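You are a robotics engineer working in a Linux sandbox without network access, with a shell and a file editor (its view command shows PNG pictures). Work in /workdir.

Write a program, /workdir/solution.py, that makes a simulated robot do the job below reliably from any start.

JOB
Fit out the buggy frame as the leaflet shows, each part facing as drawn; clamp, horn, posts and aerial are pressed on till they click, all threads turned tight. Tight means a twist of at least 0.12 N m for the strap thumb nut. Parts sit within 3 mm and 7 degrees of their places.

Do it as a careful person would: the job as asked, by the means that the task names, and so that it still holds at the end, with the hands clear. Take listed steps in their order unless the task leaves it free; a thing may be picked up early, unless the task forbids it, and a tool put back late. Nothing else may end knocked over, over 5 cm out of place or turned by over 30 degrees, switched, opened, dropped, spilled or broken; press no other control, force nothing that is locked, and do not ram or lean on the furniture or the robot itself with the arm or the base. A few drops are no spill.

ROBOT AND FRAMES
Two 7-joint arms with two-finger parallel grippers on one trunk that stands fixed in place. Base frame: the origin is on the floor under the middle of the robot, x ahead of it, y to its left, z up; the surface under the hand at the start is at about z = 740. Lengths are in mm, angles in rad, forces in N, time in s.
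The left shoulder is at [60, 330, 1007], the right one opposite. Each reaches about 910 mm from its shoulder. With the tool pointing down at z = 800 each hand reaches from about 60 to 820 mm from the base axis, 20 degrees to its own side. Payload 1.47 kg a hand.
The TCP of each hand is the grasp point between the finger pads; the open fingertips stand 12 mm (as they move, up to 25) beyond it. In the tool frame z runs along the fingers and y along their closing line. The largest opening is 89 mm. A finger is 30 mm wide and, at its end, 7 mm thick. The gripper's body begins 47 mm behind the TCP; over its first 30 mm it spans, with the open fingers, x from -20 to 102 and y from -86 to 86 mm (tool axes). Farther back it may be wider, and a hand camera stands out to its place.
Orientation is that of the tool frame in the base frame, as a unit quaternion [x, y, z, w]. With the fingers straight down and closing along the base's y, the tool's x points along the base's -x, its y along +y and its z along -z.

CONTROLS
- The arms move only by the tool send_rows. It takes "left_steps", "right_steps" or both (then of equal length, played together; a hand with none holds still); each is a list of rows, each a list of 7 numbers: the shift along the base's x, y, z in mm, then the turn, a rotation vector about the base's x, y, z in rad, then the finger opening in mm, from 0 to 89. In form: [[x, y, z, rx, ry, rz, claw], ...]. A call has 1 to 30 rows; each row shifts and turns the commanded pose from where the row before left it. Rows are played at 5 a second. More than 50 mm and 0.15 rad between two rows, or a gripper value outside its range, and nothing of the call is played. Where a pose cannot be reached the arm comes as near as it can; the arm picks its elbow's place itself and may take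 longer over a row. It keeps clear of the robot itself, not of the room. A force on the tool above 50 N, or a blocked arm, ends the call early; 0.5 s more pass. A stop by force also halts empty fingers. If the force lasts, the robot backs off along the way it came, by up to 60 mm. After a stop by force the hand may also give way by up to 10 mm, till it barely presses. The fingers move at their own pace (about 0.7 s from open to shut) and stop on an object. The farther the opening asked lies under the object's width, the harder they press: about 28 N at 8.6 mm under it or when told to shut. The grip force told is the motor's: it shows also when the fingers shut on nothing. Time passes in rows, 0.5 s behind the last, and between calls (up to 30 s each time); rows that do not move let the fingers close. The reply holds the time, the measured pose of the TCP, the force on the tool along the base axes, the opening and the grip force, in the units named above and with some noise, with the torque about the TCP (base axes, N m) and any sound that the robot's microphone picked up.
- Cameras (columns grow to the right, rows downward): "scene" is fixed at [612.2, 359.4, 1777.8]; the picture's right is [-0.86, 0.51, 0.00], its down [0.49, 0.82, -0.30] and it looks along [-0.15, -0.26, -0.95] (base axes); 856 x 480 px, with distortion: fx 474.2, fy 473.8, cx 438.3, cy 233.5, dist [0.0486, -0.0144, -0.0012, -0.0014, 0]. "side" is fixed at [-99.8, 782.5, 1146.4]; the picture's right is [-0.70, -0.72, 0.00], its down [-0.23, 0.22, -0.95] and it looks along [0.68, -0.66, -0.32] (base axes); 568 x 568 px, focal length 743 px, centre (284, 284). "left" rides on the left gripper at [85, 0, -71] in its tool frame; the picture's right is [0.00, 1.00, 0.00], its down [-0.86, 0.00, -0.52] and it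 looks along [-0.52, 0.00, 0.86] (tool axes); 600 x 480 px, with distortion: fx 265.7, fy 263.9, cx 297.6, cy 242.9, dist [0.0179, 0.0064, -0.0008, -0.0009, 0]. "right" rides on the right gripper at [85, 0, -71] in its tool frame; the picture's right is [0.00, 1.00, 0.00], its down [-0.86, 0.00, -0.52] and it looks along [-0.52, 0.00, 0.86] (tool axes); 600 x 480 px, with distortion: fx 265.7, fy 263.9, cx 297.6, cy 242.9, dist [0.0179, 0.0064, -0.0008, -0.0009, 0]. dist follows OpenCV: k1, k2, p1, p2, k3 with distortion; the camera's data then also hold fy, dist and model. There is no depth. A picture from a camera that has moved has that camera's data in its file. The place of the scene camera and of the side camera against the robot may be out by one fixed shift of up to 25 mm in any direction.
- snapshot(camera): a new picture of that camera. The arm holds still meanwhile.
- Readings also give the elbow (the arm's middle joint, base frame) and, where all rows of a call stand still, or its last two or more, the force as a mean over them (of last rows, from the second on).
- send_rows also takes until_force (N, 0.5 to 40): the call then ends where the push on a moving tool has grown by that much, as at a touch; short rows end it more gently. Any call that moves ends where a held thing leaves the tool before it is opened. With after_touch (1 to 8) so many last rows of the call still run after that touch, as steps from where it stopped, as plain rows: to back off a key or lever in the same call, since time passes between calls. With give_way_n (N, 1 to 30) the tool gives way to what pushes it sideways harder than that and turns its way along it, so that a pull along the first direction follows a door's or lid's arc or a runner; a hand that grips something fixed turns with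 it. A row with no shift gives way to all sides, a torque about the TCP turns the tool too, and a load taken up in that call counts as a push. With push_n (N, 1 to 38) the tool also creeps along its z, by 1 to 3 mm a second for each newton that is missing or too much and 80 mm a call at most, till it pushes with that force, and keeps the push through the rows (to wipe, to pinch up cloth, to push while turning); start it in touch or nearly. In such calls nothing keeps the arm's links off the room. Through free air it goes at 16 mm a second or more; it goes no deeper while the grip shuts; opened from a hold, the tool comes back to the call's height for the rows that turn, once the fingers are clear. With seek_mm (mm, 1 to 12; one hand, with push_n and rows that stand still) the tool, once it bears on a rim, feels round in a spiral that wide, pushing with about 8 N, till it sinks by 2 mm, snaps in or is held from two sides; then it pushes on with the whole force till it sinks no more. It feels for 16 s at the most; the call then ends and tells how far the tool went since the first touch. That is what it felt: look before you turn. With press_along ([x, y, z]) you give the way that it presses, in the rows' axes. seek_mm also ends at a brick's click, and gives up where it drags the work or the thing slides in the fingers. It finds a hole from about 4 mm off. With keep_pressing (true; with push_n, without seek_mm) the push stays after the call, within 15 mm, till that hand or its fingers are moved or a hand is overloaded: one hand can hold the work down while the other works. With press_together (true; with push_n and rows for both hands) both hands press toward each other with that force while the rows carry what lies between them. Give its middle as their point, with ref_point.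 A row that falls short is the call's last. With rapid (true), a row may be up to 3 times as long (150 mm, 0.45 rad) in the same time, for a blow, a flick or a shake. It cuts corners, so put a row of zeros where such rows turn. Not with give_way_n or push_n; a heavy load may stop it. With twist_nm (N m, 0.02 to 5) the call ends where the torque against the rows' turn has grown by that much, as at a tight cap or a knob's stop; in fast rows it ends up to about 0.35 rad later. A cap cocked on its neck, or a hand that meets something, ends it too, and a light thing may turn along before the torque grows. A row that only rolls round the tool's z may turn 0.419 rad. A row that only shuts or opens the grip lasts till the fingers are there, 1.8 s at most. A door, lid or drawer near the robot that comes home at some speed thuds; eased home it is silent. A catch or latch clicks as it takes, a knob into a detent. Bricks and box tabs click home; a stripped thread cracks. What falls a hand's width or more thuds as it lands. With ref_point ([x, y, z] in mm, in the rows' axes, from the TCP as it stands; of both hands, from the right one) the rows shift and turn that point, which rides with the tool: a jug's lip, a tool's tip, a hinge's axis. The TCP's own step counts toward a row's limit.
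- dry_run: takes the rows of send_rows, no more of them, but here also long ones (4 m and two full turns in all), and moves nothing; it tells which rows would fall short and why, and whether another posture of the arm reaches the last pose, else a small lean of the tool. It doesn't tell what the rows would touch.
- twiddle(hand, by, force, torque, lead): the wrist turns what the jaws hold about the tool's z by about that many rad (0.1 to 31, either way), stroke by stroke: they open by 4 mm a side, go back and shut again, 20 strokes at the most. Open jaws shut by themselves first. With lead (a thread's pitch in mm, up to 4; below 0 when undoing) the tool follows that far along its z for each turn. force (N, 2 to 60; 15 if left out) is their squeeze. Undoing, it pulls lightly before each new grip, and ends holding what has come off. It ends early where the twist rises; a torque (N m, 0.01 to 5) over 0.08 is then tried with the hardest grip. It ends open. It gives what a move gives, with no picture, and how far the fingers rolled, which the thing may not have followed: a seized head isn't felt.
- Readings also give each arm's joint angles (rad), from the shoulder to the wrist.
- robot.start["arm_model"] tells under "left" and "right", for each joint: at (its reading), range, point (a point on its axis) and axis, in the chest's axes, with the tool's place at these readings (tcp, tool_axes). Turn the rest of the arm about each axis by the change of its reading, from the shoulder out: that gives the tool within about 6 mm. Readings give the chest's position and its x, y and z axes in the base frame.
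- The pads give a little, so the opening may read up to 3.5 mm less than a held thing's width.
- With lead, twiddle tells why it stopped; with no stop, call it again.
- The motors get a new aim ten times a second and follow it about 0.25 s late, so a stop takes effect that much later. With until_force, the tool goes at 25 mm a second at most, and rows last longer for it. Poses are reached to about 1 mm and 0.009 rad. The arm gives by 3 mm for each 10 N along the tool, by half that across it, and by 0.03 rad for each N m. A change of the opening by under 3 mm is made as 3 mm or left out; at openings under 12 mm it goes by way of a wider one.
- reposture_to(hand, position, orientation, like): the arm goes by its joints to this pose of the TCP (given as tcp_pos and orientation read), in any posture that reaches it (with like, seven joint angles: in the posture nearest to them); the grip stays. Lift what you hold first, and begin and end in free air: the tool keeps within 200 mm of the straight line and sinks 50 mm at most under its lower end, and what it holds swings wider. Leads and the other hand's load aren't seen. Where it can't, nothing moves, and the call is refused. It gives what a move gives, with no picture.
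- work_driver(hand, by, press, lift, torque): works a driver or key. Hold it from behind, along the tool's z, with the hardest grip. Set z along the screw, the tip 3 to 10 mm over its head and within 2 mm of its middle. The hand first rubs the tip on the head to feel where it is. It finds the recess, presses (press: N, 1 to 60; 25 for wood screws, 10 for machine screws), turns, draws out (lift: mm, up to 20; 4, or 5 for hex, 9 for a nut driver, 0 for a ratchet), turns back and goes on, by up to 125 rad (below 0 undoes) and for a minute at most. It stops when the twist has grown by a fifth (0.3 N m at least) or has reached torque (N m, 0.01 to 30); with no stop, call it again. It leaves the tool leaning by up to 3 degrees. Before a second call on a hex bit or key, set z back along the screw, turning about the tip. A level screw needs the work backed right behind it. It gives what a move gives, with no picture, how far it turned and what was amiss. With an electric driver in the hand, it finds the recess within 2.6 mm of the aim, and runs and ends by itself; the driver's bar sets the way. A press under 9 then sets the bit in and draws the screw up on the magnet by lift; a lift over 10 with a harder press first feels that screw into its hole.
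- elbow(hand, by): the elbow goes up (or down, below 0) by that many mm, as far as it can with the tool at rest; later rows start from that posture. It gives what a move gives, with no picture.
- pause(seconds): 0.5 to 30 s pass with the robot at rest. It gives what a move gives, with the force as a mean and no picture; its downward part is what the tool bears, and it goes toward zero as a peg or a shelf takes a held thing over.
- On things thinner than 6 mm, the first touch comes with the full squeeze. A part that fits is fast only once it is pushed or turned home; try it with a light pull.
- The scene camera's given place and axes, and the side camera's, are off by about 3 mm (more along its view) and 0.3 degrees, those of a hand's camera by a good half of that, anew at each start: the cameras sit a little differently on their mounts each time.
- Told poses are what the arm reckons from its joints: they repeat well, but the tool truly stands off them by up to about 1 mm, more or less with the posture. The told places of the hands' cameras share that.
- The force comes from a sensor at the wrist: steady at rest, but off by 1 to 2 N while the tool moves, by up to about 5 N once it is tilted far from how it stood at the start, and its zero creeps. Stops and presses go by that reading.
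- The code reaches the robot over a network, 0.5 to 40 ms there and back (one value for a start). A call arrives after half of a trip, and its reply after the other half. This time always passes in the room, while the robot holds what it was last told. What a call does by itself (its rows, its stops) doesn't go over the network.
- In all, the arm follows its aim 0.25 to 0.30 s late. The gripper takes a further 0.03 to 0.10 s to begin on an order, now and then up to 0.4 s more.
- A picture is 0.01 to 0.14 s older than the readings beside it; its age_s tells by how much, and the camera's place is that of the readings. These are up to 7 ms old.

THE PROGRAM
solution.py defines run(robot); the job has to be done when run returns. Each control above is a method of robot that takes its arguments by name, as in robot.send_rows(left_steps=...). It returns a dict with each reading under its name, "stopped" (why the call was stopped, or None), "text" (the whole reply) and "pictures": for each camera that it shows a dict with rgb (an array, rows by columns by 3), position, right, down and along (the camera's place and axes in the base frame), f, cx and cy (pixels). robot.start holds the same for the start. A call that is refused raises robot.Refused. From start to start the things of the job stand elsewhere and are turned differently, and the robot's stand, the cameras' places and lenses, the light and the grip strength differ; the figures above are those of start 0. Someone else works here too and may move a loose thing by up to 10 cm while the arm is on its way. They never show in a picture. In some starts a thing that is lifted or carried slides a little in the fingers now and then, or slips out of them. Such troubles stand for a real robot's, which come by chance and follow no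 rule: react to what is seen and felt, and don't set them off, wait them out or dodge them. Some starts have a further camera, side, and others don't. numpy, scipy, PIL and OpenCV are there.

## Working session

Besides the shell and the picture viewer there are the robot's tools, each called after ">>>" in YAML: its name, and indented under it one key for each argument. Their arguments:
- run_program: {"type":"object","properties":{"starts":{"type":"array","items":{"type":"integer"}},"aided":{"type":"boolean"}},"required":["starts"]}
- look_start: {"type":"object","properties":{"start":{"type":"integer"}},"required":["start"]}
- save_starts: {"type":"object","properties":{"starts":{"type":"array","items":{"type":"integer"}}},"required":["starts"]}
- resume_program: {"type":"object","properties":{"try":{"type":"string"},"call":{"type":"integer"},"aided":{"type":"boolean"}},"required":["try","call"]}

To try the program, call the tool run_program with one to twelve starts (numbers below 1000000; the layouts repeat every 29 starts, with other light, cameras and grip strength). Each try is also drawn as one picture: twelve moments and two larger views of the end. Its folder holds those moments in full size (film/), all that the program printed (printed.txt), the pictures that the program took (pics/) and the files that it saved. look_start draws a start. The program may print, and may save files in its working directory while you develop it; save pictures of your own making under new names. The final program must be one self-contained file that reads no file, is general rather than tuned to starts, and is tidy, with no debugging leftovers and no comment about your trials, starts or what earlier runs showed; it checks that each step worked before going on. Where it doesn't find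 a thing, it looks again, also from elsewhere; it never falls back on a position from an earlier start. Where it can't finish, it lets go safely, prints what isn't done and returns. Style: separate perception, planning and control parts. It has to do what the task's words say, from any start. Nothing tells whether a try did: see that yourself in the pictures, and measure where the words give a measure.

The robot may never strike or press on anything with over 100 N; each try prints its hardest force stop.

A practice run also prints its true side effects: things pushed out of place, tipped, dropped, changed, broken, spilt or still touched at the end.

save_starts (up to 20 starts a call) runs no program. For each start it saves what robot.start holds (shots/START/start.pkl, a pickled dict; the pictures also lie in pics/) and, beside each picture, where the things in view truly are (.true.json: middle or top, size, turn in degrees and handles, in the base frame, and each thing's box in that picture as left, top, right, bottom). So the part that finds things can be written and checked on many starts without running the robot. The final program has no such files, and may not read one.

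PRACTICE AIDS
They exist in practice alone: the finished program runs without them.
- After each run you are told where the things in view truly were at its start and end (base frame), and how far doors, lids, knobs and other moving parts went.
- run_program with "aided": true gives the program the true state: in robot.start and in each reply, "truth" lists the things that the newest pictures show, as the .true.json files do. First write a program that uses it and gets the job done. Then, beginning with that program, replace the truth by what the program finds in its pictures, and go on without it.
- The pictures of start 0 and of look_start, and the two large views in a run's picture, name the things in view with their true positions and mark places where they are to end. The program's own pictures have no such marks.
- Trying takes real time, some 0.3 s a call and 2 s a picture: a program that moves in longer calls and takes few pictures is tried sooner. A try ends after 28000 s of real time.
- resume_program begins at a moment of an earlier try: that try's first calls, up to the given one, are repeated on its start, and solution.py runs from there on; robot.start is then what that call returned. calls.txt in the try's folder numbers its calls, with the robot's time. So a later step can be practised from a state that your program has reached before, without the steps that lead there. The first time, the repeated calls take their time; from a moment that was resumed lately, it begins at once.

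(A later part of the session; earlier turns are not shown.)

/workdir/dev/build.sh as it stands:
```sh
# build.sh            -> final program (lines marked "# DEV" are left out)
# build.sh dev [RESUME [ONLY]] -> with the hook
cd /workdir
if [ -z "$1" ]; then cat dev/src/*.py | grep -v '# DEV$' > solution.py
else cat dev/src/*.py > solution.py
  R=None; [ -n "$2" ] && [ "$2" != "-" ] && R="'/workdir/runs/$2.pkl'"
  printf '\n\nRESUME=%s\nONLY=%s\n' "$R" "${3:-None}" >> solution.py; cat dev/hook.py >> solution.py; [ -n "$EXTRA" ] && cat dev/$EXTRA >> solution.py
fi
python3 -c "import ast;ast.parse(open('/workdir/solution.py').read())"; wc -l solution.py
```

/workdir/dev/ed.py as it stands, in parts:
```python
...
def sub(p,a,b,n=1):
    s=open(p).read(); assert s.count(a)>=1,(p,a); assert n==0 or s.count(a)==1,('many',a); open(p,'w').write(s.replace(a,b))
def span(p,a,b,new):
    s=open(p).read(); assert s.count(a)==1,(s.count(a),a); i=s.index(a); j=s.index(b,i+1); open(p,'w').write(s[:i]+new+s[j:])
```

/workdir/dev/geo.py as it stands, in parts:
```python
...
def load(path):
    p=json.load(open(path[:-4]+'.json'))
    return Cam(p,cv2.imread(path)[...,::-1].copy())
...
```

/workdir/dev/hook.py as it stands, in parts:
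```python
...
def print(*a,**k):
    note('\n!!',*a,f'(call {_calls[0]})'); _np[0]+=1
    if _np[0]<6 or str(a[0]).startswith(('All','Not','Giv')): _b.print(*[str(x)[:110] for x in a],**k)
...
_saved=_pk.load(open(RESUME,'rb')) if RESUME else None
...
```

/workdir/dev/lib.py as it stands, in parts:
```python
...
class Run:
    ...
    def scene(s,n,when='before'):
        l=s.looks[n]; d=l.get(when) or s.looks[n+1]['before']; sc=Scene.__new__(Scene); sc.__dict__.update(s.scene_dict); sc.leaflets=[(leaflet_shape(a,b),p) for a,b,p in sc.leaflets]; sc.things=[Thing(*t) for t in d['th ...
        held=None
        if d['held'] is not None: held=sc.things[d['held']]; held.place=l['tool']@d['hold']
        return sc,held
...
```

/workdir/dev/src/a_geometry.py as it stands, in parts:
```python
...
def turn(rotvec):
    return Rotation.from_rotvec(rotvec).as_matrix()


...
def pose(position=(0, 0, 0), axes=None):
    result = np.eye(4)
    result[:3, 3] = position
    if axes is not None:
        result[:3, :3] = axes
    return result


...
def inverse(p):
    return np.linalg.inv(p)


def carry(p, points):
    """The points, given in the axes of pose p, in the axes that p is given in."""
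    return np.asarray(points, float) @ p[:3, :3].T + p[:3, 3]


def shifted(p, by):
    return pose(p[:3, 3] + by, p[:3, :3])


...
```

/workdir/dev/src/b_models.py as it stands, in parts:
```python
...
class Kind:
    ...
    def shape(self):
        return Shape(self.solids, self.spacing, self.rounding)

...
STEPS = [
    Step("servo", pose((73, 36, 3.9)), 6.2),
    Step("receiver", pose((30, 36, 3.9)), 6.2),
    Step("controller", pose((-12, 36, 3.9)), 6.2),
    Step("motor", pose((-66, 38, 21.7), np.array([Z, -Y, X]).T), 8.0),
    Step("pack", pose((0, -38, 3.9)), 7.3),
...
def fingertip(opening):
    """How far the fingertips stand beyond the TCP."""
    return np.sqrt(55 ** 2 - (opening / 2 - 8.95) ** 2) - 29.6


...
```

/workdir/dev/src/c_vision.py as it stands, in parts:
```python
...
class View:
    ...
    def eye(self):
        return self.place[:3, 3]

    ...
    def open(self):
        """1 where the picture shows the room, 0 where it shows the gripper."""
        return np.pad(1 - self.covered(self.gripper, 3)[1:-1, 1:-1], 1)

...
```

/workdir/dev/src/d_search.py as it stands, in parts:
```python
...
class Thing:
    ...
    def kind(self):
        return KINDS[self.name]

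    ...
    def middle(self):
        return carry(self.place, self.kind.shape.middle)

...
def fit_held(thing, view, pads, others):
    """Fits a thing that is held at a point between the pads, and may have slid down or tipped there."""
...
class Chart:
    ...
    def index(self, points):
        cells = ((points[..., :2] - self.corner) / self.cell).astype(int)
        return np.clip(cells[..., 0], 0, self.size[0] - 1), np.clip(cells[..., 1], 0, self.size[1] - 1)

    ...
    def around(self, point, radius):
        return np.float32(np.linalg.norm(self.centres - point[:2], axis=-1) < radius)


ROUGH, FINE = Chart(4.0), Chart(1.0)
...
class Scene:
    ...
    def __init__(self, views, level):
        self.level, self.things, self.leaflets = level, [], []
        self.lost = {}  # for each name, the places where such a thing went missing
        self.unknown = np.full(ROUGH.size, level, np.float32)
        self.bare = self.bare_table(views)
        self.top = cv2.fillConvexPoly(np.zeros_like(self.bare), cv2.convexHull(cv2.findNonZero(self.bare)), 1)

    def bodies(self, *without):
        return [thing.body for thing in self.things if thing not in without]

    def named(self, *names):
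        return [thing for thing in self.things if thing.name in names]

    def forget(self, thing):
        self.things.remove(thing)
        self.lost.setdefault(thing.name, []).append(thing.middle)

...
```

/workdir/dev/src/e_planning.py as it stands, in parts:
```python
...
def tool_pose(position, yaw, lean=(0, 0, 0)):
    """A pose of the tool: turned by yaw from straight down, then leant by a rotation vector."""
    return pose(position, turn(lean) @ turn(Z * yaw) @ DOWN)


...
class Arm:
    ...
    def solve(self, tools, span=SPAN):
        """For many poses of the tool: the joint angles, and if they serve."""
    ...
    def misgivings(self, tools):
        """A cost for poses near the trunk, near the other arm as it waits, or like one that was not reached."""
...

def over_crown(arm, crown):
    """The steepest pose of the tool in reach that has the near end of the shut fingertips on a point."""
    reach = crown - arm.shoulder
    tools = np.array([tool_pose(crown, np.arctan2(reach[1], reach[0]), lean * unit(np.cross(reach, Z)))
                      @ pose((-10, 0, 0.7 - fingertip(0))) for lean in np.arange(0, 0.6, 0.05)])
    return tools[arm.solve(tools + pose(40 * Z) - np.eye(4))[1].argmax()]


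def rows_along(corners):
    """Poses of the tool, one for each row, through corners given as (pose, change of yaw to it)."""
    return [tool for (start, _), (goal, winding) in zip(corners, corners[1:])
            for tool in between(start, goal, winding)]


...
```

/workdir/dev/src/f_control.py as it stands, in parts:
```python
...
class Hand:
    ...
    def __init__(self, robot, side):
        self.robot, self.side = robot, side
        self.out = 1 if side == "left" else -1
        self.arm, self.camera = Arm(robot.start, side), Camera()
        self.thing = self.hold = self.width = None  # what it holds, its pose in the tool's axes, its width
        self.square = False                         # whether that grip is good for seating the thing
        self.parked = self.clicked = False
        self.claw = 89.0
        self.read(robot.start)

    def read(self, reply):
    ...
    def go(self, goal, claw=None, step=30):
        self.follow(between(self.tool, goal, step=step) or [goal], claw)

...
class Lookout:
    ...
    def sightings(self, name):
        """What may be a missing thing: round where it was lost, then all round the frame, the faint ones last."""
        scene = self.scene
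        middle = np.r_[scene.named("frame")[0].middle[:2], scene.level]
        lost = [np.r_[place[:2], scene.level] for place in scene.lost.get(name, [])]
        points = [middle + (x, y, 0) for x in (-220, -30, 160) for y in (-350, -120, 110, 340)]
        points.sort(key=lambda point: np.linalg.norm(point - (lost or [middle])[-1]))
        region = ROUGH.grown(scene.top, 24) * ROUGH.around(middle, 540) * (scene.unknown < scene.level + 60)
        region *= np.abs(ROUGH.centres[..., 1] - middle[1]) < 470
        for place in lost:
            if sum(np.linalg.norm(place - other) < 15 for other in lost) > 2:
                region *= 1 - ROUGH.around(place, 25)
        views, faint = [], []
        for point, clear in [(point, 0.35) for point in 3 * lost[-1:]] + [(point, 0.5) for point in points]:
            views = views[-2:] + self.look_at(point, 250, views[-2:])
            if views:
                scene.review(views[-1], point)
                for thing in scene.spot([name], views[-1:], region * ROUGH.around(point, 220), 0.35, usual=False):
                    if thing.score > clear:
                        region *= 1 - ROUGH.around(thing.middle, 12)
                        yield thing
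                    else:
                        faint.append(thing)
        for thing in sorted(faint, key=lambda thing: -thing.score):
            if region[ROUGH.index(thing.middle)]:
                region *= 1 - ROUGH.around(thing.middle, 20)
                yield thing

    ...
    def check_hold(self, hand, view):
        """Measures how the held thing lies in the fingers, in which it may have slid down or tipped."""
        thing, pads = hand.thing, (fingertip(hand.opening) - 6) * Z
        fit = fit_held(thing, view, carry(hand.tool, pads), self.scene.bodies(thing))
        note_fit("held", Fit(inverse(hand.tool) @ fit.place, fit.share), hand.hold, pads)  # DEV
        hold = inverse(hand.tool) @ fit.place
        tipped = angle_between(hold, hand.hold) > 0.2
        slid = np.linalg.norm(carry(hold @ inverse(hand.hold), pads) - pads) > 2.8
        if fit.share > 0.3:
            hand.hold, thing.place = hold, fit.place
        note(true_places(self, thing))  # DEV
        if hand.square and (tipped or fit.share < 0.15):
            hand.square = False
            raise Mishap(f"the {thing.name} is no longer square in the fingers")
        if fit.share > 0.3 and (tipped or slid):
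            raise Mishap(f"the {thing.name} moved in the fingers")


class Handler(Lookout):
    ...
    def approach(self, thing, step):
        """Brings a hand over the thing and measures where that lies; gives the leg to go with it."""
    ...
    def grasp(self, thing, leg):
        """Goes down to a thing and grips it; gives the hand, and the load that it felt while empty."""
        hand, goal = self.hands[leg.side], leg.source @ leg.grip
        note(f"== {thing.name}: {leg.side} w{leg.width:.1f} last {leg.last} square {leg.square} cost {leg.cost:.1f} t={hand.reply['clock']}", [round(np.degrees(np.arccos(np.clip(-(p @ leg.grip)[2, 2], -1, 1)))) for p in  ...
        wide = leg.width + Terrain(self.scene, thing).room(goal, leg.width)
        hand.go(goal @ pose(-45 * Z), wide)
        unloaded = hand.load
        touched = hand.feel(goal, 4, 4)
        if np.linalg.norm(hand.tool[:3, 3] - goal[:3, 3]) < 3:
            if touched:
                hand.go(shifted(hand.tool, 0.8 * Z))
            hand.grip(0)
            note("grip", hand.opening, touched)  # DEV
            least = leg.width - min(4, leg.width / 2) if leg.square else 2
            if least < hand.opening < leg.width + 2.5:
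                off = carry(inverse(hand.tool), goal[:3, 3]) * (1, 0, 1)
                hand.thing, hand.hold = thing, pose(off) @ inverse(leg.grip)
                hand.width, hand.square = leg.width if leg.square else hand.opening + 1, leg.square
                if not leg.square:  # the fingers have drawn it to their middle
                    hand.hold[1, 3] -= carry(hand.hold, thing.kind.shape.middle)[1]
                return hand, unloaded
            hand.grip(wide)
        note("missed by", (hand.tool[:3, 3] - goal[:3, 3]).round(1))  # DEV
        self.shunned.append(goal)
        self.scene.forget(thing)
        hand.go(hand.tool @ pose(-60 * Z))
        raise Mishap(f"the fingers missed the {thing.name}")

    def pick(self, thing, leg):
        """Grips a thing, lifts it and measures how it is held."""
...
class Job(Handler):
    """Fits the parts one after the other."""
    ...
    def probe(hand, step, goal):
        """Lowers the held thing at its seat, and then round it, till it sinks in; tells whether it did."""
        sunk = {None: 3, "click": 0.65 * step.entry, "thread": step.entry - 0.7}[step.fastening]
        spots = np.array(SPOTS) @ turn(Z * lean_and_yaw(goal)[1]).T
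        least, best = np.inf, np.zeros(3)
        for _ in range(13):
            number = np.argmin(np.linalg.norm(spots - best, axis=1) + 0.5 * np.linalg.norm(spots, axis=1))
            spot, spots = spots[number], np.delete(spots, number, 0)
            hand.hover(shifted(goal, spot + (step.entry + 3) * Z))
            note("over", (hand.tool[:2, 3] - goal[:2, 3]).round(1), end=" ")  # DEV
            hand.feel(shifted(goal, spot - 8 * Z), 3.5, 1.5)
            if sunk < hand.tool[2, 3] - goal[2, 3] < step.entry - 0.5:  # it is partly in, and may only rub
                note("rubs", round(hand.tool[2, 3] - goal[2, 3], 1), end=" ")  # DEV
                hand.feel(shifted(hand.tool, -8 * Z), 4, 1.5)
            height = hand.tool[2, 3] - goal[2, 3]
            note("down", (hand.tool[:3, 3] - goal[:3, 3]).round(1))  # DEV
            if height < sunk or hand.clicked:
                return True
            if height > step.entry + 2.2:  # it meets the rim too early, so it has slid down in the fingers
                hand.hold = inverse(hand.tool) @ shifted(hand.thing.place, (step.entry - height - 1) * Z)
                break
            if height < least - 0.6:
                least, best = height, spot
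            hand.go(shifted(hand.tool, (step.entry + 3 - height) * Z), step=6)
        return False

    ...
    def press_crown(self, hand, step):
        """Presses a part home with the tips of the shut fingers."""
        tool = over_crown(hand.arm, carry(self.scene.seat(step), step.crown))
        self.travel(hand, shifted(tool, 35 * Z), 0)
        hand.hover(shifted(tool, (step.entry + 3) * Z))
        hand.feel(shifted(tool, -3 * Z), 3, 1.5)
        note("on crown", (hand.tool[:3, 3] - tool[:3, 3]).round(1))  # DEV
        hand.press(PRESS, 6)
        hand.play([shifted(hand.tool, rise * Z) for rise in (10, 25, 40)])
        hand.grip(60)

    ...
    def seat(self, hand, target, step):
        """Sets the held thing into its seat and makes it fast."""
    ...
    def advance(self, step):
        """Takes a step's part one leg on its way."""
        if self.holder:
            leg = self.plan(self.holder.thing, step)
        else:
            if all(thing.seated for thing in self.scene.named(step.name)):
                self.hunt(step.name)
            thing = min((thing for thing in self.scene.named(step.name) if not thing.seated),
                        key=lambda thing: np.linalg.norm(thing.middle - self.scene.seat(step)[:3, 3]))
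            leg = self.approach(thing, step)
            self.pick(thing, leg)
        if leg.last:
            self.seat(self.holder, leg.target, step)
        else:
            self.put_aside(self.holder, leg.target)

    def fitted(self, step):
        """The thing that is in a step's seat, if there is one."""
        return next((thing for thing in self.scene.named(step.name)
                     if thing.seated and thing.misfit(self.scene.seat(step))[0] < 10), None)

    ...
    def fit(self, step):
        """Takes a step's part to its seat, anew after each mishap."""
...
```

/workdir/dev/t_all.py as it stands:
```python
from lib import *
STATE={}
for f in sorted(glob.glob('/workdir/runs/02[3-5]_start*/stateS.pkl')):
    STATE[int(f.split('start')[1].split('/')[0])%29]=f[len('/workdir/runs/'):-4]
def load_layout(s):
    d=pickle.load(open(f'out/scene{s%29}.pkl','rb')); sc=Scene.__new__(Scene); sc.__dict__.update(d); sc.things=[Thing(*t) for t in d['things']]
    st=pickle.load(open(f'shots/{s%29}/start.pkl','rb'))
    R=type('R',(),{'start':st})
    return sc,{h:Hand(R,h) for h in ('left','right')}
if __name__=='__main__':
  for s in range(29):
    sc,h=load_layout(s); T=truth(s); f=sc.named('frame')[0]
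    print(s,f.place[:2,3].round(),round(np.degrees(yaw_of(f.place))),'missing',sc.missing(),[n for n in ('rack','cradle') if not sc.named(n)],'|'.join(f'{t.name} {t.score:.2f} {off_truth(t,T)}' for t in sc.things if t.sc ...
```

```bash
cd /workdir; grep -n "short\|crown" runs/043_start210/log.txt | cut -c1-260 | head -8; grep -h "on crown" -A1 runs/043_start*/log.txt | cut -c1-250 | head -44; sed -n 1,60p dev/t_plan.py
```

```text
92:route False short [726.  19. 853.] [ 0.  0. -1.] [709.  25. 864.] 0.02 [ 0.39  1.23  0.26  0.42 -0.25  1.5  -3.06] left hand out of reach, approached as far as the arm can: row 8 (row 8: joint 7 at its end (1 is at the shoulder); short by 20.0 mm and 0.035 
94:!! horn: the left hand fell short (call 334)
107:route False short [725.  27. 854.] [ 0.  0. -1.] [688.  11. 879.] 0.41 [ 0.54  1.22 -0.21  0.38  0.2   1.54  2.7 ] right hand out of reach, approached as far as the arm can: row 18 (row 18: the arm is stretched; short by 15.0 mm and 0.122 rad)
109:!! horn: the right hand fell short (call 407)
120:route False short [727.  27. 853.] [ 0.  0. -1.] [686.  22. 852.] 0.01 [ 0.6   1.27 -0.48  0.4   0.46  1.51  3.08] right hand out of reach, approached as far as the arm can: row 15 (row 15: joint 7 at its end (1 is at the shoulder); short by 7.0 mm and 0.0
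122:!! horn: the right hand fell short (call 478)
134:route False short [726.  19. 853.] [ 0.  0. -1.] [708.  25. 862.] 0.03 [ 0.39  1.23  0.25  0.42 -0.23  1.5  -3.06] left hand out of reach, approached as far as the arm can: row 8 (row 8: joint 7 at its end (1 is at the shoulder); short by 21.0 mm and 0.017
136:!! horn: the left hand fell short (call 548)
on crown [ 0.7 -0.4  2.1]
(4N -0.1) (8N -0.2) (11N -0.3) (15N -0.4) (18N -0.5) (21N -0.3) (24N -0.4) (27N -1.6 click) (30N -1.6 click) press [ 0.1  0.2 -1.6] [-4.6, -0.3, 30.3] True
--
on crown [0.5 0.  1.5]
(4N -0.1) (8N -0.2) (12N -0.2) (14N -1.4 click) (19N -1.4 click) press [-0.1 -0.3 -1.4] [-5.7, 2.1, 18.8] True
--
on crown [-0.2  0.9  2. ]
(5N -0.1) (10N -0.2) (16N -0.4) (21N -0.3) (22N -1.9 click) (29N -1.9 click) press [ 0.3 -0.3 -1.9] [-6.2, -2.6, 29.2] True
--
on crown [-0.2  0.1  2.5]
(5N -0.1) (10N -0.5) (14N -0.6) (19N -0.6) (23N -0.7) (28N -0.8) (30N -0.9) (34N -1.5 click) (36N -1.5 click) press [ 0.6  0.1 -1.5] [-0.2, -1.3, 36.4] True
--
on crown [0.1 0.7 1.9]
(4N 0.0) (8N -0.1) (12N -0.2) (16N -0.2) (20N -0.3) (22N -1.4 click) (26N -1.4 click) press [ 0.3 -0.3 -1.4] [-2.5, -2.2, 26.4] True
--
on crown [-0.2 -0.5  1.9]
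(4N -0.1) (7N -0.1) (11N -0.3) (15N -0.4) (18N -0.4) (20N -0.5) (23N -1.4 click) (26N -1.5 click) press [ 0.1 -0.2 -1.5] [-2.4, 0.9, 25.9] True
--
on crown [-0.8 -0.1  1.7]
(4N 0.0) (8N -0.1) (12N -0.2) (16N -0.2) (20N -0.3) (24N -0.3) (27N -1.2 click) (31N -1.2 click) press [ 0.3  0.  -1.2] [-2.9, 1.5, 31.4] True
--
on crown [0.1 0.4 2.3]
(4N -0.1) (8N -0.3) (13N -0.3) (17N -0.4) (20N -0.5) (24N -1.5 click) (26N -1.5 click) press [ 0.5 -0.3 -1.5] [-3.6, -2.0, 26.2] True
--
on crown [ 0.2 -0.1  2. ]
(4N -0.1) (8N -0.1) (12N -0.2) (15N -0.2) (19N -0.1) (22N -1.2 click) (26N -1.3 click) press [-0.3 -0.1 -1.3] [-5.5, -2.4, 26.1] True
--
on crown [0.6 0.1 1.7]
(4N -0.1) (7N -0.2) (11N -0.2) (14N -0.3) (17N -0.4) (21N -0.5) (23N -1.4 click) (26N -1.4 click) press [-0.4 -0.4 -1.4] [-2.8, 0.8, 26.5] True
--
on crown [ 0.4 -0.7  2.1]
(4N -0.1) (8N -0.2) (12N -0.3) (16N -1.4 click) (20N -1.5 click) press [ 0.1  0.1 -1.5] [-3.8, 1.9, 19.8] True
--
on crown [-0.1  0.4  2.7]
(3N -0.1) (6N -0.1) (10N -0.2) (13N -0.3) (17N -0.4) (19N -1.3 click) (22N -1.4 click) press [-0.1 -0.3 -1.4] [-1.1, 0.4, 22.2] True
--
on crown [0.5 0.4 2.4]
(4N 0.0) (8N -0.2) (12N -0.3) (16N -1.2 click) (21N -1.2 click) press [-0.3  0.2 -1.2] [-7.1, 1.7, 20.8] True
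--
on crown [-0.1 -0.1  1.7]
(3N -0.1) (6N -0.2) (9N -0.2) (12N -0.3) (16N -0.4) (18N -1.2 click) (21N -1.2 click) press [ 0.1 -0.1 -1.2] [-1.9, 0.1, 21.3] True
--
on crown [-0.2  0.2  2. ]
(4N -0.1) (8N -0.1) (12N -0.4) (15N -0.3) (18N -1.4 click) (22N -1.4 click) press [ 0.   0.4 -1.4] [-5.8, 1.5, 22.5] True
from t_all import *
def desc(l):
    t=lambda p:int(round(np.degrees(np.arccos(np.clip(-(p@l.grip)[2,2],-1,1)))))
    return f"{l.side[0]}{l.width:.0f}:{t(l.source)}/{t(l.target)}({l.cost:.0f})"+"*"*(not l.square)
def settle(th):
    now=-th.place[2,:3]
    for d in sorted(th.kind.rests,key=lambda d:unit(d)[2]):
        if unit(d)@now>0.995 or any(t@now>0.995 for t in th.kind.tipped(d,now)): return d
    return th.down
if __name__=='__main__':
  for s in [int(a) for a in sys.argv[2:]]:
    sc,arms=load_layout(s); out=[]; T0=time.time()
    for step in STEPS:
        th=[t for t in sc.named(step.name) if not t.seated]
        if not th:
            out.append(step.name+' MISSING'); sc.things.append(Thing(step.name,sc.seat(step),1,True)); continue
        th=min(th,key=lambda t:np.linalg.norm(t.middle-sc.seat(step)[:3,3])); txt=step.name+(str(th.down.round(1)).replace(' ','') if th.fallen else '')+' '; t0=time.time()
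        for k in range(4):
            l=Planner(arms,sc,th,step).plan() or Planner(arms,sc,th,step,grips="skew").plan() or Planner(arms,sc,th,step,grips="cramped").plan()
            if not l: txt+='NONE'; break
            txt+=desc(l)
            if l.last: break
            th.place=l.target
            d=settle(th)
            th.place=th.kind.resting(d,*th.middle[:2],740,0); th.place=turned(th.place,Z*yaw_of(l.target@inverse(th.place)),th.middle)
        th.place=sc.seat(step); th.seated=True
        dt=time.time()-t0
        if os.environ.get("V"): print(txt,round(dt,1),flush=True)
        if k or dt>4 or not l or l.cost>7: out.append(txt+(f' {dt:.0f}s' if dt>4 else ''))
    print(s,round(time.time()-T0),' | '.join(out),flush=True)
```

```bash
cd /workdir; cat dev/t_all.py | head -40; python3 - <<'EOF'
import json,glob
for s in range(29):
    f=sorted(glob.glob(f'/workdir/shots/{s}/pics/*scene.true.json'))
    if not f: print(s,'none'); continue
    d=json.load(open(f[0]))
    items=d if isinstance(d,list) else d.get('things',d)
    for t in (items if isinstance(items,list) else items.values()):
        if 'frame' in str(t.get('name','')): print(s,{k:v for k,v in t.items() if k in('name','middle','turn','turn_deg','top')})
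EOF
```

```text
from lib import *
STATE={}
for f in sorted(glob.glob('/workdir/runs/02[3-5]_start*/stateS.pkl')):
    STATE[int(f.split('start')[1].split('/')[0])%29]=f[len('/workdir/runs/'):-4]
def load_layout(s):
    d=pickle.load(open(f'out/scene{s%29}.pkl','rb')); sc=Scene.__new__(Scene); sc.__dict__.update(d); sc.things=[Thing(*t) for t in d['things']]
    st=pickle.load(open(f'shots/{s%29}/start.pkl','rb'))
    R=type('R',(),{'start':st})
    return sc,{h:Hand(R,h) for h in ('left','right')}
if __name__=='__main__':
  for s in range(29):
    sc,h=load_layout(s); T=truth(s); f=sc.named('frame')[0]
    print(s,f.place[:2,3].round(),round(np.degrees(yaw_of(f.place))),'missing',sc.missing(),[n for n in ('rack','cradle') if not sc.named(n)],'|'.join(f'{t.name} {t.score:.2f} {off_truth(t,T)}' for t in sc.things if t.score<0.55 or (t.name in TRUE and float(off_truth(t,T))>5)))
```

```bash
cd /workdir; export OMP_NUM_THREADS=1 OPENBLAS_NUM_THREADS=1; timeout 200 python3 dev/t_all.py | cut -c1-40; cat dev/lib.py | head -20
```

```text
0 [579. 106.] -90 missing [] [] 
1 [580.  55.] -90 missing [] [] 
2 [579. -93.] -90 missing [] [] 
3 [530. 106.] -90 missing [] [] 
4 [580.   5.] -90 missing [] [] motor 0.
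5 [580.   6.] -90 missing [] [] tall sta
6 [631.  56.] -90 missing ['motor'] [] 
7 [679. 104.] -90 missing [] [] tall sta
8 [630. -94.] -90 missing [] [] 
9 [580.   5.] -90 missing [] [] 
10 [630.  55.] -90 missing [] [] 
11 [630. -95.] -90 missing [] [] motor 0
12 [480. -46.] -90 missing [] [] 
13 [530.   6.] -90 missing [] [] 
14 [479.   5.] -90 missing [] [] tall st
15 [528. 104.] -90 missing [] [] 
16 [531. -44.] -90 missing [] [] 
17 [530. -95.] -90 missing [] [] 
18 [630.   5.] -90 missing [] [] 
19 [480. -46.] -90 missing [] [] control
20 [580.   7.] -90 missing [] [] 
21 [629.   6.] -90 missing [] [] 
22 [481. -94.] -90 missing [] [] 
23 [580.  55.] -90 missing [] [] 
24 [680.   5.] -90 missing [] [] 
25 [480. -45.] -90 missing [] [] 
26 [480.   5.] -90 missing [] [] tall st
27 [481. -95.] -90 missing [] [] 
28 [480.   7.] -90 missing ['servo'] [] 
import glob,os,json,sys
for _f in sorted(glob.glob('/workdir/dev/src/*.py')):
    exec(compile(open(_f).read(),_f,'exec'))
def loadpic(path):
    p=json.load(open(path[:-4]+'.json')); p['rgb']=cv2.imread(path)[...,::-1].copy(); return p
def draw(view,shape,place,others=(),k=3,pad=15,im=None):
    o=Outline(view,shape,place,others)
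    if not len(o.local): return np.zeros((10,10,3),np.uint8)
    off,tr=o.offsets(o.strengths(3),np.zeros(len(o.local)),1.2)
    lo=np.maximum(o.pixels.min(0)-pad,0).astype(int); hi=(o.pixels.max(0)+pad).astype(int)
    im=np.clip(255*(np.clip(view.rgb[lo[1]:hi[1],lo[0]:hi[0],::-1],0,255)/255)**0.75,0,255).astype(np.uint8)
    if k>20: k=k/max(im.shape[:2])
    im=cv2.resize(im,None,fx=k,fy=k,interpolation=cv2.INTER_CUBIC)
    for p,t,f in zip(o.pixels,tr,off):
        q=((p-lo+0.5)*k-0.5)
        cv2.circle(im,tuple(int(round(v)) for v in q),1,(0,255,0) if t>0.3 and abs(f)<1 else (255,0,255),-1)
    return im
import pickle,time
np.set_printoptions(suppress=True,linewidth=200,precision=3)
def quat_pose(p,q): return pose(p,Rotation.from_quat(q).as_matrix())
```

```bash
cd /workdir; cp -r dev/src dev/src_before_v2; python3 - <<'EOF'
exec(open('dev/ed.py').read())
# over_crown
span(P,'def over_crown(arm, crown):','def rows_along(corners):','''def over_crown(arm, angles, crown):
    """The steepest pose of the tool in reach that has the near end of the shut fingertips on a point."""
    reach = crown - arm.shoulder
    yaws = np.arctan2(reach[1], reach[0]) + np.array([0.4, -0.4])  # the wrist's stop lies between them
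    tools = np.array([tool_pose(crown, yaw, -lean * turn(Z * yaw) @ Y)
                      @ pose((-min(10 + 20 * lean, 13), 0, 0.7 - fingertip(0)))
                      for lean in np.arange(0, 0.6, 0.05) for yaw in yaws])
    postures, good = arm.solve(tools + pose(40 * Z) - np.eye(4))
    costs = 20 * np.arccos(-tools[:, 2, 2].clip(-1, 1)) + 0.2 * np.abs(postures - angles).max(1)
    return tools[np.argmin(costs + arm.misgivings(tools) + 100 * ~good)]


''')
sub(C,'over_crown(hand.arm, carry(','over_crown(hand.arm, hand.angles, carry(')
EOF
cat dev/ed.py; grep -n "def over_crown" -A16 dev/src/e_planning.py
```

```text
M='dev/src/b_models.py'; S='dev/src/d_search.py'; P='dev/src/e_planning.py'; C='dev/src/f_control.py'; V='dev/src/c_vision.py'; G='dev/src/a_geometry.py'
def sub(p,a,b,n=1):
    s=open(p).read(); assert s.count(a)>=1,(p,a); assert n==0 or s.count(a)==1,('many',a); open(p,'w').write(s.replace(a,b))
def span(p,a,b,new):
    s=open(p).read(); assert s.count(a)==1,(s.count(a),a); i=s.index(a); j=s.index(b,i+1); open(p,'w').write(s[:i]+new+s[j:])
438:def over_crown(arm, angles, crown):
439-    """The steepest pose of the tool in reach that has the near end of the shut fingertips on a point."""
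440-    reach = crown - arm.shoulder
441-    yaws = np.arctan2(reach[1], reach[0]) + np.array([0.4, -0.4])  # the wrist's stop lies between them
442-    tools = np.array([tool_pose(crown, yaw, -lean * turn(Z * yaw) @ Y)
443-                      @ pose((-min(10 + 20 * lean, 13), 0, 0.7 - fingertip(0)))
444-                      for lean in np.arange(0, 0.6, 0.05) for yaw in yaws])
445-    postures, good = arm.solve(tools + pose(40 * Z) - np.eye(4))
446-    costs = 20 * np.arccos(-tools[:, 2, 2].clip(-1, 1)) + 0.2 * np.abs(postures - angles).max(1)
447-    return tools[np.argmin(costs + arm.misgivings(tools) + 100 * ~good)]
448-
449-
450-def rows_along(corners):
451-    """Poses of the tool, one for each row, through corners given as (pose, change of yaw to it)."""
452-    return [tool for (start, _), (goal, winding) in zip(corners, corners[1:])
453-            for tool in between(start, goal, winding)]
454-
```

```bash
cd /workdir; python3 - <<'EOF'
exec(open('dev/ed.py').read())
# hold measured from an anchor
sub(C,'''        self.square = False                         # whether that grip is good for seating the thing
''','''        self.anchor = None                          # that pose as it was gripped, or last seen to have moved
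        self.square = False                         # whether that grip is good for seating the thing
''')
sub(C,'''        fit = fit_held(thing, view, carry(hand.tool, pads), self.scene.bodies(thing))
''','''        fit = fit_held(Thing(thing.name, hand.tool @ hand.anchor), view, carry(hand.tool, pads),
                       self.scene.bodies(thing))
''')
sub(C,'''            hand.hold, thing.place = hold, fit.place
''','''            hand.hold, thing.place = hold, fit.place
            hand.anchor = hold if tipped or slid else hand.anchor
''')
sub(C,'''                    hand.hold[1, 3] -= carry(hand.hold, thing.kind.shape.middle)[1]
''','''                    hand.hold[1, 3] -= carry(hand.hold, thing.kind.shape.middle)[1]
                hand.anchor = hand.hold
''')
sub(C,'''                hand.hold = inverse(hand.tool) @ shifted(hand.thing.place, (step.entry - height - 1) * Z)
''','''                hand.hold = inverse(hand.tool) @ shifted(hand.thing.place, (step.entry - height - 1) * Z)
                hand.anchor = hand.hold
''')
sub(C,'''                hand.square = False
                hand.go(shifted(hand.tool, 15 * Z), step=6)
''','''                hand.square = False
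                self.shunned.append(goal)
                hand.go(shifted(hand.tool, 15 * Z), step=6)
''')
# a dropped thing may have fallen back where it came from, or into its seat
sub(S,'''        self.lost = {}  # for each name, the places where such a thing went missing
''','''        self.lost = {}    # for each name, the places where such a thing went missing
        self.haunts = []  # the part in work as it lay and as it is to sit: dropped there, it may fall in
''')
sub(C,'''            leg = self.approach(thing, step)
            self.pick(thing, leg)
''','''            leg = self.approach(thing, step)
            self.scene.haunts = [Thing(thing.name, place) for place in (thing.place, self.scene.seat(step))]
            self.pick(thing, leg)
''')
sub(C,'''        """What may be a missing thing: round where it was lost, then all round the frame, the faint ones last."""
''','''        """What may be a missing thing: at and round where it was lost, then round the frame, the faint ones last."""
''')
sub(C,'''        points = [middle + (x, y, 0) for x in (-220, -30, 160)''','''        haunts, scene.haunts = scene.haunts, []
        for thing, place in itertools.product(haunts, lost[-1:]):
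            if thing.name == name and np.linalg.norm(thing.middle[:2] - place[:2]) < 25:
                yield thing
        points = [middle + (x, y, 0) for x in (-220, -30, 160)''')
EOF
grep -n "hand.hold\b.*=" dev/src/f_control.py | grep -v "inverse(hand.hold)" ; sed -n 1,200p dev/hook.py | grep -n "lost\|__dict__\|pickle" 
```

```text
356:            hand.hold, thing.place = hold, fit.place
420:                hand.thing, hand.hold = thing, pose(off) @ inverse(leg.grip)
423:                    hand.hold[1, 3] -= carry(hand.hold, thing.kind.shape.middle)[1]
524:                hand.hold = inverse(hand.tool) @ shifted(hand.thing.place, (step.entry - height - 1) * Z)
4:import pickle as _pk, traceback as _tb, time as _time, builtins as _b
53:def _scene_dict(sc): return dict({k:v for k,v in sc.__dict__.items() if k!='things'},leaflets=[(a.lows[0,1],a.highs[0,1],p) for a,p in sc.leaflets]) if sc else None
61:    hands={s:dict(cam=h.camera.__dict__,reply=_plain(h.reply),parked=h.parked,claw=h.claw) for s,h in job.hands.items()}
71:    self.scene=Scene.__new__(Scene); self.scene.__dict__.update(_saved['scene']); self.scene.leaflets=[(leaflet_shape(a,b),p) for a,b,p in self.scene.leaflets]; self.scene.things=[Thing(*t) for t in _saved['things']]
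74:        d=_saved['hands'][s]; h.camera.__dict__.update(d['cam']); h.read(d['reply']); h.parked,h.claw=d['parked'],d['claw']
```

```bash
cd /workdir; python3 - <<'EOF'
exec(open('dev/ed.py').read())
sub(C,'''        haunts, scene.haunts = scene.haunts, []
        for thing, place in itertools.product(haunts, lost[-1:]):
            if thing.name == name and np.linalg.norm(thing.middle[:2] - place[:2]) < 25:
                yield thing
''','')
sub(C,'''        views, faint = [], []
''','''        haunts, scene.haunts = scene.haunts, []
        for thing, place in itertools.product(haunts, lost[-1:]):
            if thing.name == name and (region * ROUGH.around(place, 25))[ROUGH.index(thing.middle)]:
                yield thing
        views, faint = [], []
''')
H='dev/hook.py'
sub(H,"if k!='things'}","if k not in('things','haunts')}")
sub(H,"self.scene.__dict__.update(_saved['scene']);","self.scene.__dict__.update(_saved['scene']); self.scene.haunts=[];")
EOF
sed -n '/def sightings/,/def study/p' dev/src/f_control.py; bash dev/build.sh dev 043_start206/state2 '[3]'; awk 'length>120' dev/src/*.py | grep -v '# DEV$'; cat dev/hook.py | sed -n 50,110p
```

```text
    def sightings(self, name):
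        """What may be a missing thing: at and round where it was lost, then round the frame, the faint ones last."""
        scene = self.scene
        middle = np.r_[scene.named("frame")[0].middle[:2], scene.level]
        lost = [np.r_[place[:2], scene.level] for place in scene.lost.get(name, [])]
        points = [middle + (x, y, 0) for x in (-220, -30, 160) for y in (-350, -120, 110, 340)]
        points.sort(key=lambda point: np.linalg.norm(point - (lost or [middle])[-1]))
        region = ROUGH.grown(scene.top, 24) * ROUGH.around(middle, 540) * (scene.unknown < scene.level + 60)
        region *= np.abs(ROUGH.centres[..., 1] - middle[1]) < 470
        for place in lost:
            if sum(np.linalg.norm(place - other) < 15 for other in lost) > 2:
                region *= 1 - ROUGH.around(place, 25)
        haunts, scene.haunts = scene.haunts, []
        for thing, place in itertools.product(haunts, lost[-1:]):
            if thing.name == name and (region * ROUGH.around(place, 25))[ROUGH.index(thing.middle)]:
                yield thing
        views, faint = [], []
        for point, clear in [(point, 0.35) for point in 3 * lost[-1:]] + [(point, 0.5) for point in points]:
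            views = views[-2:] + self.look_at(point, 250, views[-2:])
            if views:
                scene.review(views[-1], point)
                for thing in scene.spot([name], views[-1:], region * ROUGH.around(point, 220), 0.35, usual=False):
                    if thing.score > clear:
                        region *= 1 - ROUGH.around(thing.middle, 12)
                        yield thing
                    else:
                        faint.append(thing)
        for thing in sorted(faint, key=lambda thing: -thing.score):
            if region[ROUGH.index(thing.middle)]:
                region *= 1 - ROUGH.around(thing.middle, 20)
                yield thing

    def hunt(self, name):
        """Finds a missing thing: the first sighting that close views bear out, or else the likeliest one."""
        studied = []
        for thing in self.sightings(name):
            note("hunted", name, thing.middle.round(), round(thing.score, 2))  # DEV
            self.scene.things.append(thing)
            try:
                views = self.look_twice(thing.middle)
                studied += [thing] if views and self.scene.refit(thing, views) else []
            finally:
                self.scene.things.remove(thing)
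            note("studied", thing in studied, round(thing.score, 2), true_places(self, thing))  # DEV
            if thing in studied and thing.score > 0.52:
                break
        if not studied:
            raise Mishap(f"the {name} is not found")
        self.scene.add([max(studied, key=lambda thing: thing.score)])

    def study(self, thing):
2555 solution.py
    if _looks and 'after' not in _looks[-1]: _looks[-1]['after']=_state(_job[0].hands[_looks[-1]['side']])
    return _play(self,*a,**k)
Hand.play=_hplay
def _scene_dict(sc): return dict({k:v for k,v in sc.__dict__.items() if k not in('things','haunts')},leaflets=[(a.lows[0,1],a.highs[0,1],p) for a,p in sc.leaflets]) if sc else None
def _plain(r): return {k:v for k,v in r.items() if k!='pictures'}
_init=Job.__init__
_saved=_pk.load(open(RESUME,'rb')) if RESUME else None
def _jinit(self,robot):
    _init(self,_Counting(robot,_saved['start'] if _saved else robot.start)); _job.append(self)
Job.__init__=_jinit
def _checkpoint(job,label):
    hands={s:dict(cam=h.camera.__dict__,reply=_plain(h.reply),parked=h.parked,claw=h.claw) for s,h in job.hands.items()}
    _pk.dump(dict(start=_plain(job.robot.start),calls=_calls[0],scene=_scene_dict(job.scene),hands=hands,done=_done,
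                  things=[(t.name,t.place,t.score,t.seated) for t in job.scene.things]),open(f'state{label}.pkl','wb'))
    note(f'<<state{label} call {_calls[0]} clock {max(h.reply["clock"] for h in job.hands.values())} real {_time.time()-_t0:.0f} cpu {_time.process_time():.0f}>>')
_done=[]; _t0=_time.time()
_survey=Job.survey
def _hsurvey(self):
    if not _saved:
        _survey(self); note('missing',self.scene.missing()); return _checkpoint(self,'S')
    _calls[0]=_saved['calls']; _done.extend(_saved['done'])
    self.scene=Scene.__new__(Scene); self.scene.__dict__.update(_saved['scene']); self.scene.haunts=[]; self.scene.leaflets=[(leaflet_shape(a,b),p) for a,b,p in self.scene.leaflets]; self.scene.things=[Thing(*t) for t in _saved['things']]
    for t in self.scene.things: t.place=pose(t.place[:3,3],Rotation.from_matrix(t.place[:3,:3]).as_matrix())
    for s,h in self.hands.items():
        d=_saved['hands'][s]; h.camera.__dict__.update(d['cam']); h.read(d['reply']); h.parked,h.claw=d['parked'],d['claw']
Job.survey=_hsurvey
_fit=Job.fit
def _hfit(self,step):
    i=[k for k,s in enumerate(STEPS) if s is step][0]
    if (i in _done and self.fitted(step)) or (ONLY is not None and i not in ONLY): return
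    _fit(self,step); _done.append(i); _checkpoint(self,i)
Job.fit=_hfit
_run=run
def run(robot):
    try: _run(robot)
    except Exception: note(_tb.format_exc()); _b.print(_tb.format_exc()[-300:])
    finally:
        if _looks and 'after' not in _looks[-1]: _looks[-1]['after']=_state(_job[0].hands[_looks[-1]['side']])
        _pk.dump((_looks,_scene_dict(_job[0].scene),_plain(_job[0].robot.start)),open('looks.pkl','wb'))
```

>>> resume_program:
  try: "043_start206"
  call: 105
  aided: true

```text
start 206: the program ran to its end; ended at 221 s after 34 calls; force stops 0; side effects: none; picture: runs/044_start206/film.png
truly, at the start (base frame, mm): buggy motor middle [452.0, 378.0, 758.0], turned 171.0 degrees; speed controller middle [514.0, 315.0, 751.0], turned 4.0 degrees; receiver middle [293.0, 73.0, 749.0], turned -170.0 degrees; steering servo middle [290.0, -114.0, 762.0], turned -6.0 degrees; drive pack middle [335.0, 238.0, 751.0], turned -168.0 degrees; pack strap middle [362.0, -3.0, 749.0], turned -95.0 degrees; front buffer middle [732.0, 380.0, 749.0], turned 60.0 degrees; buffer brace middle [298.0, -18.0, 748.0], turned -20.0 degrees; short red damper stay middle [592.0, -152.0, 767.0], turned -86.0 degrees; tall blue damper stay middle [596.0, -208.0, 774.0], turned -86.0 degrees; motor clamp middle [314.0, 385.0, 748.0], turned 51.0 degrees; strap thumb nut middle [771.0, -198.0, 746.0], turned -63.0 degrees; body post middle [481.0, -158.0, 778.0], turned -86.0 degrees; strap thumb nut middle [399.0, -178.0, 748.0], turned 150.0 degrees; body post middle [485.0, -217.0, 778.0], turned -86.0 degrees; servo horn middle [683.0, -209.0, 746.0], turned -69.0 degrees
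truly, at the end (base frame, mm): buggy motor middle [566.0, 178.0, 762.0], turned -90.0 degrees; speed controller middle [566.0, 117.0, 755.0], turned -90.0 degrees; receiver middle [566.0, 75.0, 753.0], turned 90.0 degrees; steering servo middle [566.0, 32.0, 766.0], turned -90.0 degrees; drive pack middle [335.0, 238.0, 751.0], turned -168.0 degrees; pack strap middle [362.0, -3.0, 749.0], turned -95.0 degrees; front buffer middle [732.0, 380.0, 749.0], turned 60.0 degrees; buffer brace middle [298.0, -18.0, 748.0], turned -20.0 degrees; short red damper stay middle [592.0, -152.0, 767.0], turned -86.0 degrees; tall blue damper stay middle [596.0, -208.0, 774.0], turned -86.0 degrees; motor clamp middle [314.0, 385.0, 748.0], turned 51.0 degrees; strap thumb nut middle [771.0, -198.0, 746.0], turned -63.0 degrees; body post middle [481.0, -158.0, 778.0], turned -86.0 degrees; strap thumb nut middle [399.0, -178.0, 748.0], turned 150.0 degrees; body post middle [485.0, -217.0, 778.0], turned -86.0 degrees; servo horn middle [683.0, -209.0, 746.0], turned -69.0 degrees
motor: the motor is not where it was
n
    try: _run(robot)
         ~~~~^^^^^^^
  File "solution.py", line 2457, in run
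    task(step)
    ~~~~^^^^^^
  File "solution.py", line 2423, in recheck
    views = self.look_at(thing.middle, 170)
                         ^^^^^^^^^^^^
AttributeError: 'NoneType' object has no attribute 'middle'
```

```bash
cd /workdir; cut -c1-220 runs/044_start206/log.txt | head -30; sed -n 100,150p runs/043_start206/calls.txt | cut -c1-120 | tail -42
```

```text
#0 
!! motor: the motor is not where it was (call 108)
#1 hunted motor [451. 379. 758.] 0.5
#2 #3 studied True 0.54 TRUE [ 0.4  0.  -0. ] tilt 0/90 yaw 171.0/-9
#4 lying 0.66 0.5 -0.1 -0.0 | 0.0 0.0 -0.1; TRUE [-0.1  0.1 -0. ] tilt 0/90 yaw 171.0/-9
== motor: left w36.0 last True square True cost 1.4 t=195.4 [0, 0] grip 36.0 False
weight 1.6 #5 held 0.67 -0.4 0.1 0.0 | 0.0 0.3 0.1; TRUE [-0.9 -0.1  0.3] tilt 0/90 yaw 171.0/171
#6 frame 0.77 0.1 0.1 0.3 | 0.0 -0.1 -0.1; held 0.60 0.7 -0.0 0.1 | 0.0 0.2 -0.2; TRUE [-0.5 -0.1 -0.6] tilt 2/89 yaw -90.0/-90
#7 frame 0.69 0.0 0.1 0.1 | -0.0 0.0 -0.0; held 0.60 -0.1 -0.1 -0.1 | -0.0 -0.3 0.1; TRUE [ 0.1 -0.1 -0.3] tilt 3/90 yaw -90.0/-90
over [ 0.  -0.1] down [ 0.4 -0.3  0.6]
#8 frame 0.77 0.1 -0.0 -0.2 | 0.1 -0.1 -0.1; seated 0.79 -1.9 0.1 0.0 | 0.0 -0.0 -0.1; TRUE [-0.  -0.3  0. ] tilt 11/90 yaw -90.0/90
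<<state3 call 139 clock 220.6 real 152 cpu 4>>
Traceback (most recent call last):
  File "solution.py", line 2551, in run
    try: _run(robot)
         ~~~~^^^^^^^
  File "solution.py", line 2457, in run
    task(step)
    ~~~~^^^^^^
  File "solution.py", line 2423, in recheck
    views = self.look_at(thing.middle, 170)
                         ^^^^^^^^^^^^
AttributeError: 'NoneType' object has no attribute 'middle'

109 180.2 s send_rows
110 183.1 s send_rows
111 184.5 s send_rows
112 185.8 s send_rows
113 186.8 s send_rows
114 186.8 s snapshot
115 187.0 s dry_run
116 190.8 s send_rows
117 190.8 s snapshot
118 192.1 s send_rows
119 192.1 s snapshot
120 193.3 s send_rows
121 194.2 s send_rows
122 195.2 s send_rows
123 196.9 s send_rows
124 199.1 s send_rows
125 200.9 s send_rows
126 202.0 s send_rows
127 203.6 s send_rows
128 203.6 s snapshot
129 204.0 s dry_run
130 206.6 s send_rows
131 206.6 s snapshot
132 207.3 s dry_run
133 208.3 s send_rows
134 208.3 s snapshot
135 208.4 s dry_run
136 211.0 s send_rows
137 211.0 s snapshot
138 212.1 s dry_run
139 213.1 s send_rows
140 213.1 s snapshot
141 214.3 s send_rows
142 217.3 s send_rows
143 218.4 s send_rows
144 219.8 s send_rows
145 220.7 s send_rows
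146 221.7 s send_rows
147 221.8 s dry_run
148 223.1 s send_rows
149 223.1 s snapshot
150 223.7 s dry_run
```

```bash
cd /workdir; cat > dev/x_slip.py <<'EOF'

_hs2=Job.survey
def _xsurvey(self):
    _hs2(self)
    for h in self.hands.values(): h.read(_live[0]); h.parked=h.side=='right'; h.claw=0 if h.side=='left' else 89
    m=self.scene.named('motor')[0]; seat=self.scene.seat(STEPS[3])
    self.scene.haunts=[Thing('motor',shifted(seat,(-2.5,-2,0))),Thing('motor',seat)]
    m.place=shifted(seat,10*Z); self.scene.forget(m)
Job.survey=_xsurvey
_live=[]; _run2=run
def run(robot):
    _live.append(robot.start); _run2(robot)
EOF
python3 - <<'EOF'
exec(open('/workdir/dev/ed.py').read())
import os; os.chdir('/workdir')
s=open('dev/hook.py').read()
if '_recheck' not in s:
    s=s.replace("Job.fit=_hfit\n","Job.fit=_hfit\n_recheck=Job.recheck\nJob.recheck=lambda self,step: _recheck(self,step) if self.fitted(step) else None\n")
    open('dev/hook.py','w').write(s)
EOF
EXTRA=x_slip.py bash dev/build.sh dev 043_start206/state2 '[3]'
```

```text
2569 solution.py
```

>>> resume_program:
  try: "043_start206"
  call: 146
  aided: true

```text
start 206: the program ran to its end; ended at 308 s after 53 calls; force stops 0; side effects: none; picture: runs/045_start206/film.png
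truly, at the start (base frame, mm): buggy motor middle [452.0, 378.0, 758.0], turned 171.0 degrees; speed controller middle [514.0, 315.0, 751.0], turned 4.0 degrees; receiver middle [293.0, 73.0, 749.0], turned -170.0 degrees; steering servo middle [290.0, -114.0, 762.0], turned -6.0 degrees; drive pack middle [335.0, 238.0, 751.0], turned -168.0 degrees; pack strap middle [362.0, -3.0, 749.0], turned -95.0 degrees; front buffer middle [732.0, 380.0, 749.0], turned 60.0 degrees; buffer brace middle [298.0, -18.0, 748.0], turned -20.0 degrees; short red damper stay middle [592.0, -152.0, 767.0], turned -86.0 degrees; tall blue damper stay middle [596.0, -208.0, 774.0], turned -86.0 degrees; motor clamp middle [314.0, 385.0, 748.0], turned 51.0 degrees; strap thumb nut middle [771.0, -198.0, 746.0], turned -63.0 degrees; body post middle [481.0, -158.0, 778.0], turned -86.0 degrees; strap thumb nut middle [399.0, -178.0, 748.0], turned 150.0 degrees; body post middle [485.0, -217.0, 778.0], turned -86.0 degrees; servo horn middle [683.0, -209.0, 746.0], turned -69.0 degrees
truly, at the end (base frame, mm): buggy motor middle [567.0, 177.0, 762.0], turned -90.0 degrees; speed controller middle [566.0, 117.0, 755.0], turned -90.0 degrees; receiver middle [566.0, 75.0, 753.0], turned 90.0 degrees; steering servo middle [566.0, 32.0, 766.0], turned -90.0 degrees; drive pack middle [335.0, 238.0, 751.0], turned -168.0 degrees; pack strap middle [362.0, -3.0, 749.0], turned -95.0 degrees; front buffer middle [732.0, 380.0, 749.0], turned 60.0 degrees; buffer brace middle [298.0, -18.0, 748.0], turned -20.0 degrees; short red damper stay middle [592.0, -152.0, 767.0], turned -86.0 degrees; tall blue damper stay middle [596.0, -208.0, 774.0], turned -86.0 degrees; motor clamp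 middle [314.0, 385.0, 748.0], turned 51.0 degrees; strap thumb nut middle [771.0, -198.0, 746.0], turned -63.0 degrees; body post middle [481.0, -158.0, 778.0], turned -86.0 degrees; strap thumb nut middle [399.0, -178.0, 748.0], turned 150.0 degrees; body post middle [485.0, -217.0, 778.0], turned -86.0 degrees; servo horn middle [683.0, -209.0, 746.0], turned -69.0 degrees
All parts are fitted.
```

```bash
cd /workdir; cut -c1-220 runs/045_start206/log.txt | head -30
```

```text
hunted motor [565. 176. 762.] 0.0
#0 #1 studied True 0.75 TRUE [-0.2 -0.3 -0.4] tilt 16/78 yaw -94.0/88
unwound [ 0.4   0.04  0.13  1.84 -0.    1.26  2.63] 
#2 #3 studied 0.75 -0.2 -0.0 0.0 | -0.0 0.0 0.1; TRUE [ 0.  -0.2 -0.4] tilt 16/78 yaw -94.0/88
unwound [0.44 0.03 0.09 1.85 0.   1.25 2.63] 
#4 lying 0.80 0.4 0.2 0.0 | -0.0 0.0 -0.0; TRUE [-0.4 -0.5 -0.4] tilt 16/78 yaw -94.0/88
== motor: left w36.0 last True square True cost 3.1 t=285.5 [12, 0] grip 35.3 False
weight 1.9 #5 held 0.82 -0.2 0.0 0.1 | -0.0 0.1 -0.0; TRUE [-0.2  0.4 -0.9] tilt 17/78 yaw -94.0/-92
#6 frame 0.76 -0.0 -0.3 0.3 | 0.0 -0.1 -0.1; held 0.85 0.1 -0.0 0.0 | -0.0 0.2 -0.0; TRUE [ 0.1  0.4 -0.2] tilt 10/90 yaw -90.0/-90
#7 frame 0.73 0.1 0.2 0.0 | 0.0 -0.0 -0.1; held 0.88 -0.2 -0.0 -0.1 | 0.0 -0.4 0.1; TRUE [ 0.3 -0.2 -0.4] tilt 10/90 yaw -90.0/-90
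over [-0.2 -0.1] down [-0.2 -0.3  0.3]
#8 frame 0.81 0.1 -0.2 0.1 | 0.1 -0.1 0.0; seated 0.79 -0.6 -0.2 0.0 | 0.0 0.0 -0.0; TRUE [-0.4 -0.6 -0.2] tilt 11/90 yaw -90.0/90
<<state3 call 156 clock 304.0 real 94 cpu 7>>

!! All parts are fitted. (call 158)
```

```bash
cd /workdir; bash dev/build.sh dev 043_start210/state4 '[5,6]'
```

```text
2557 solution.py
```

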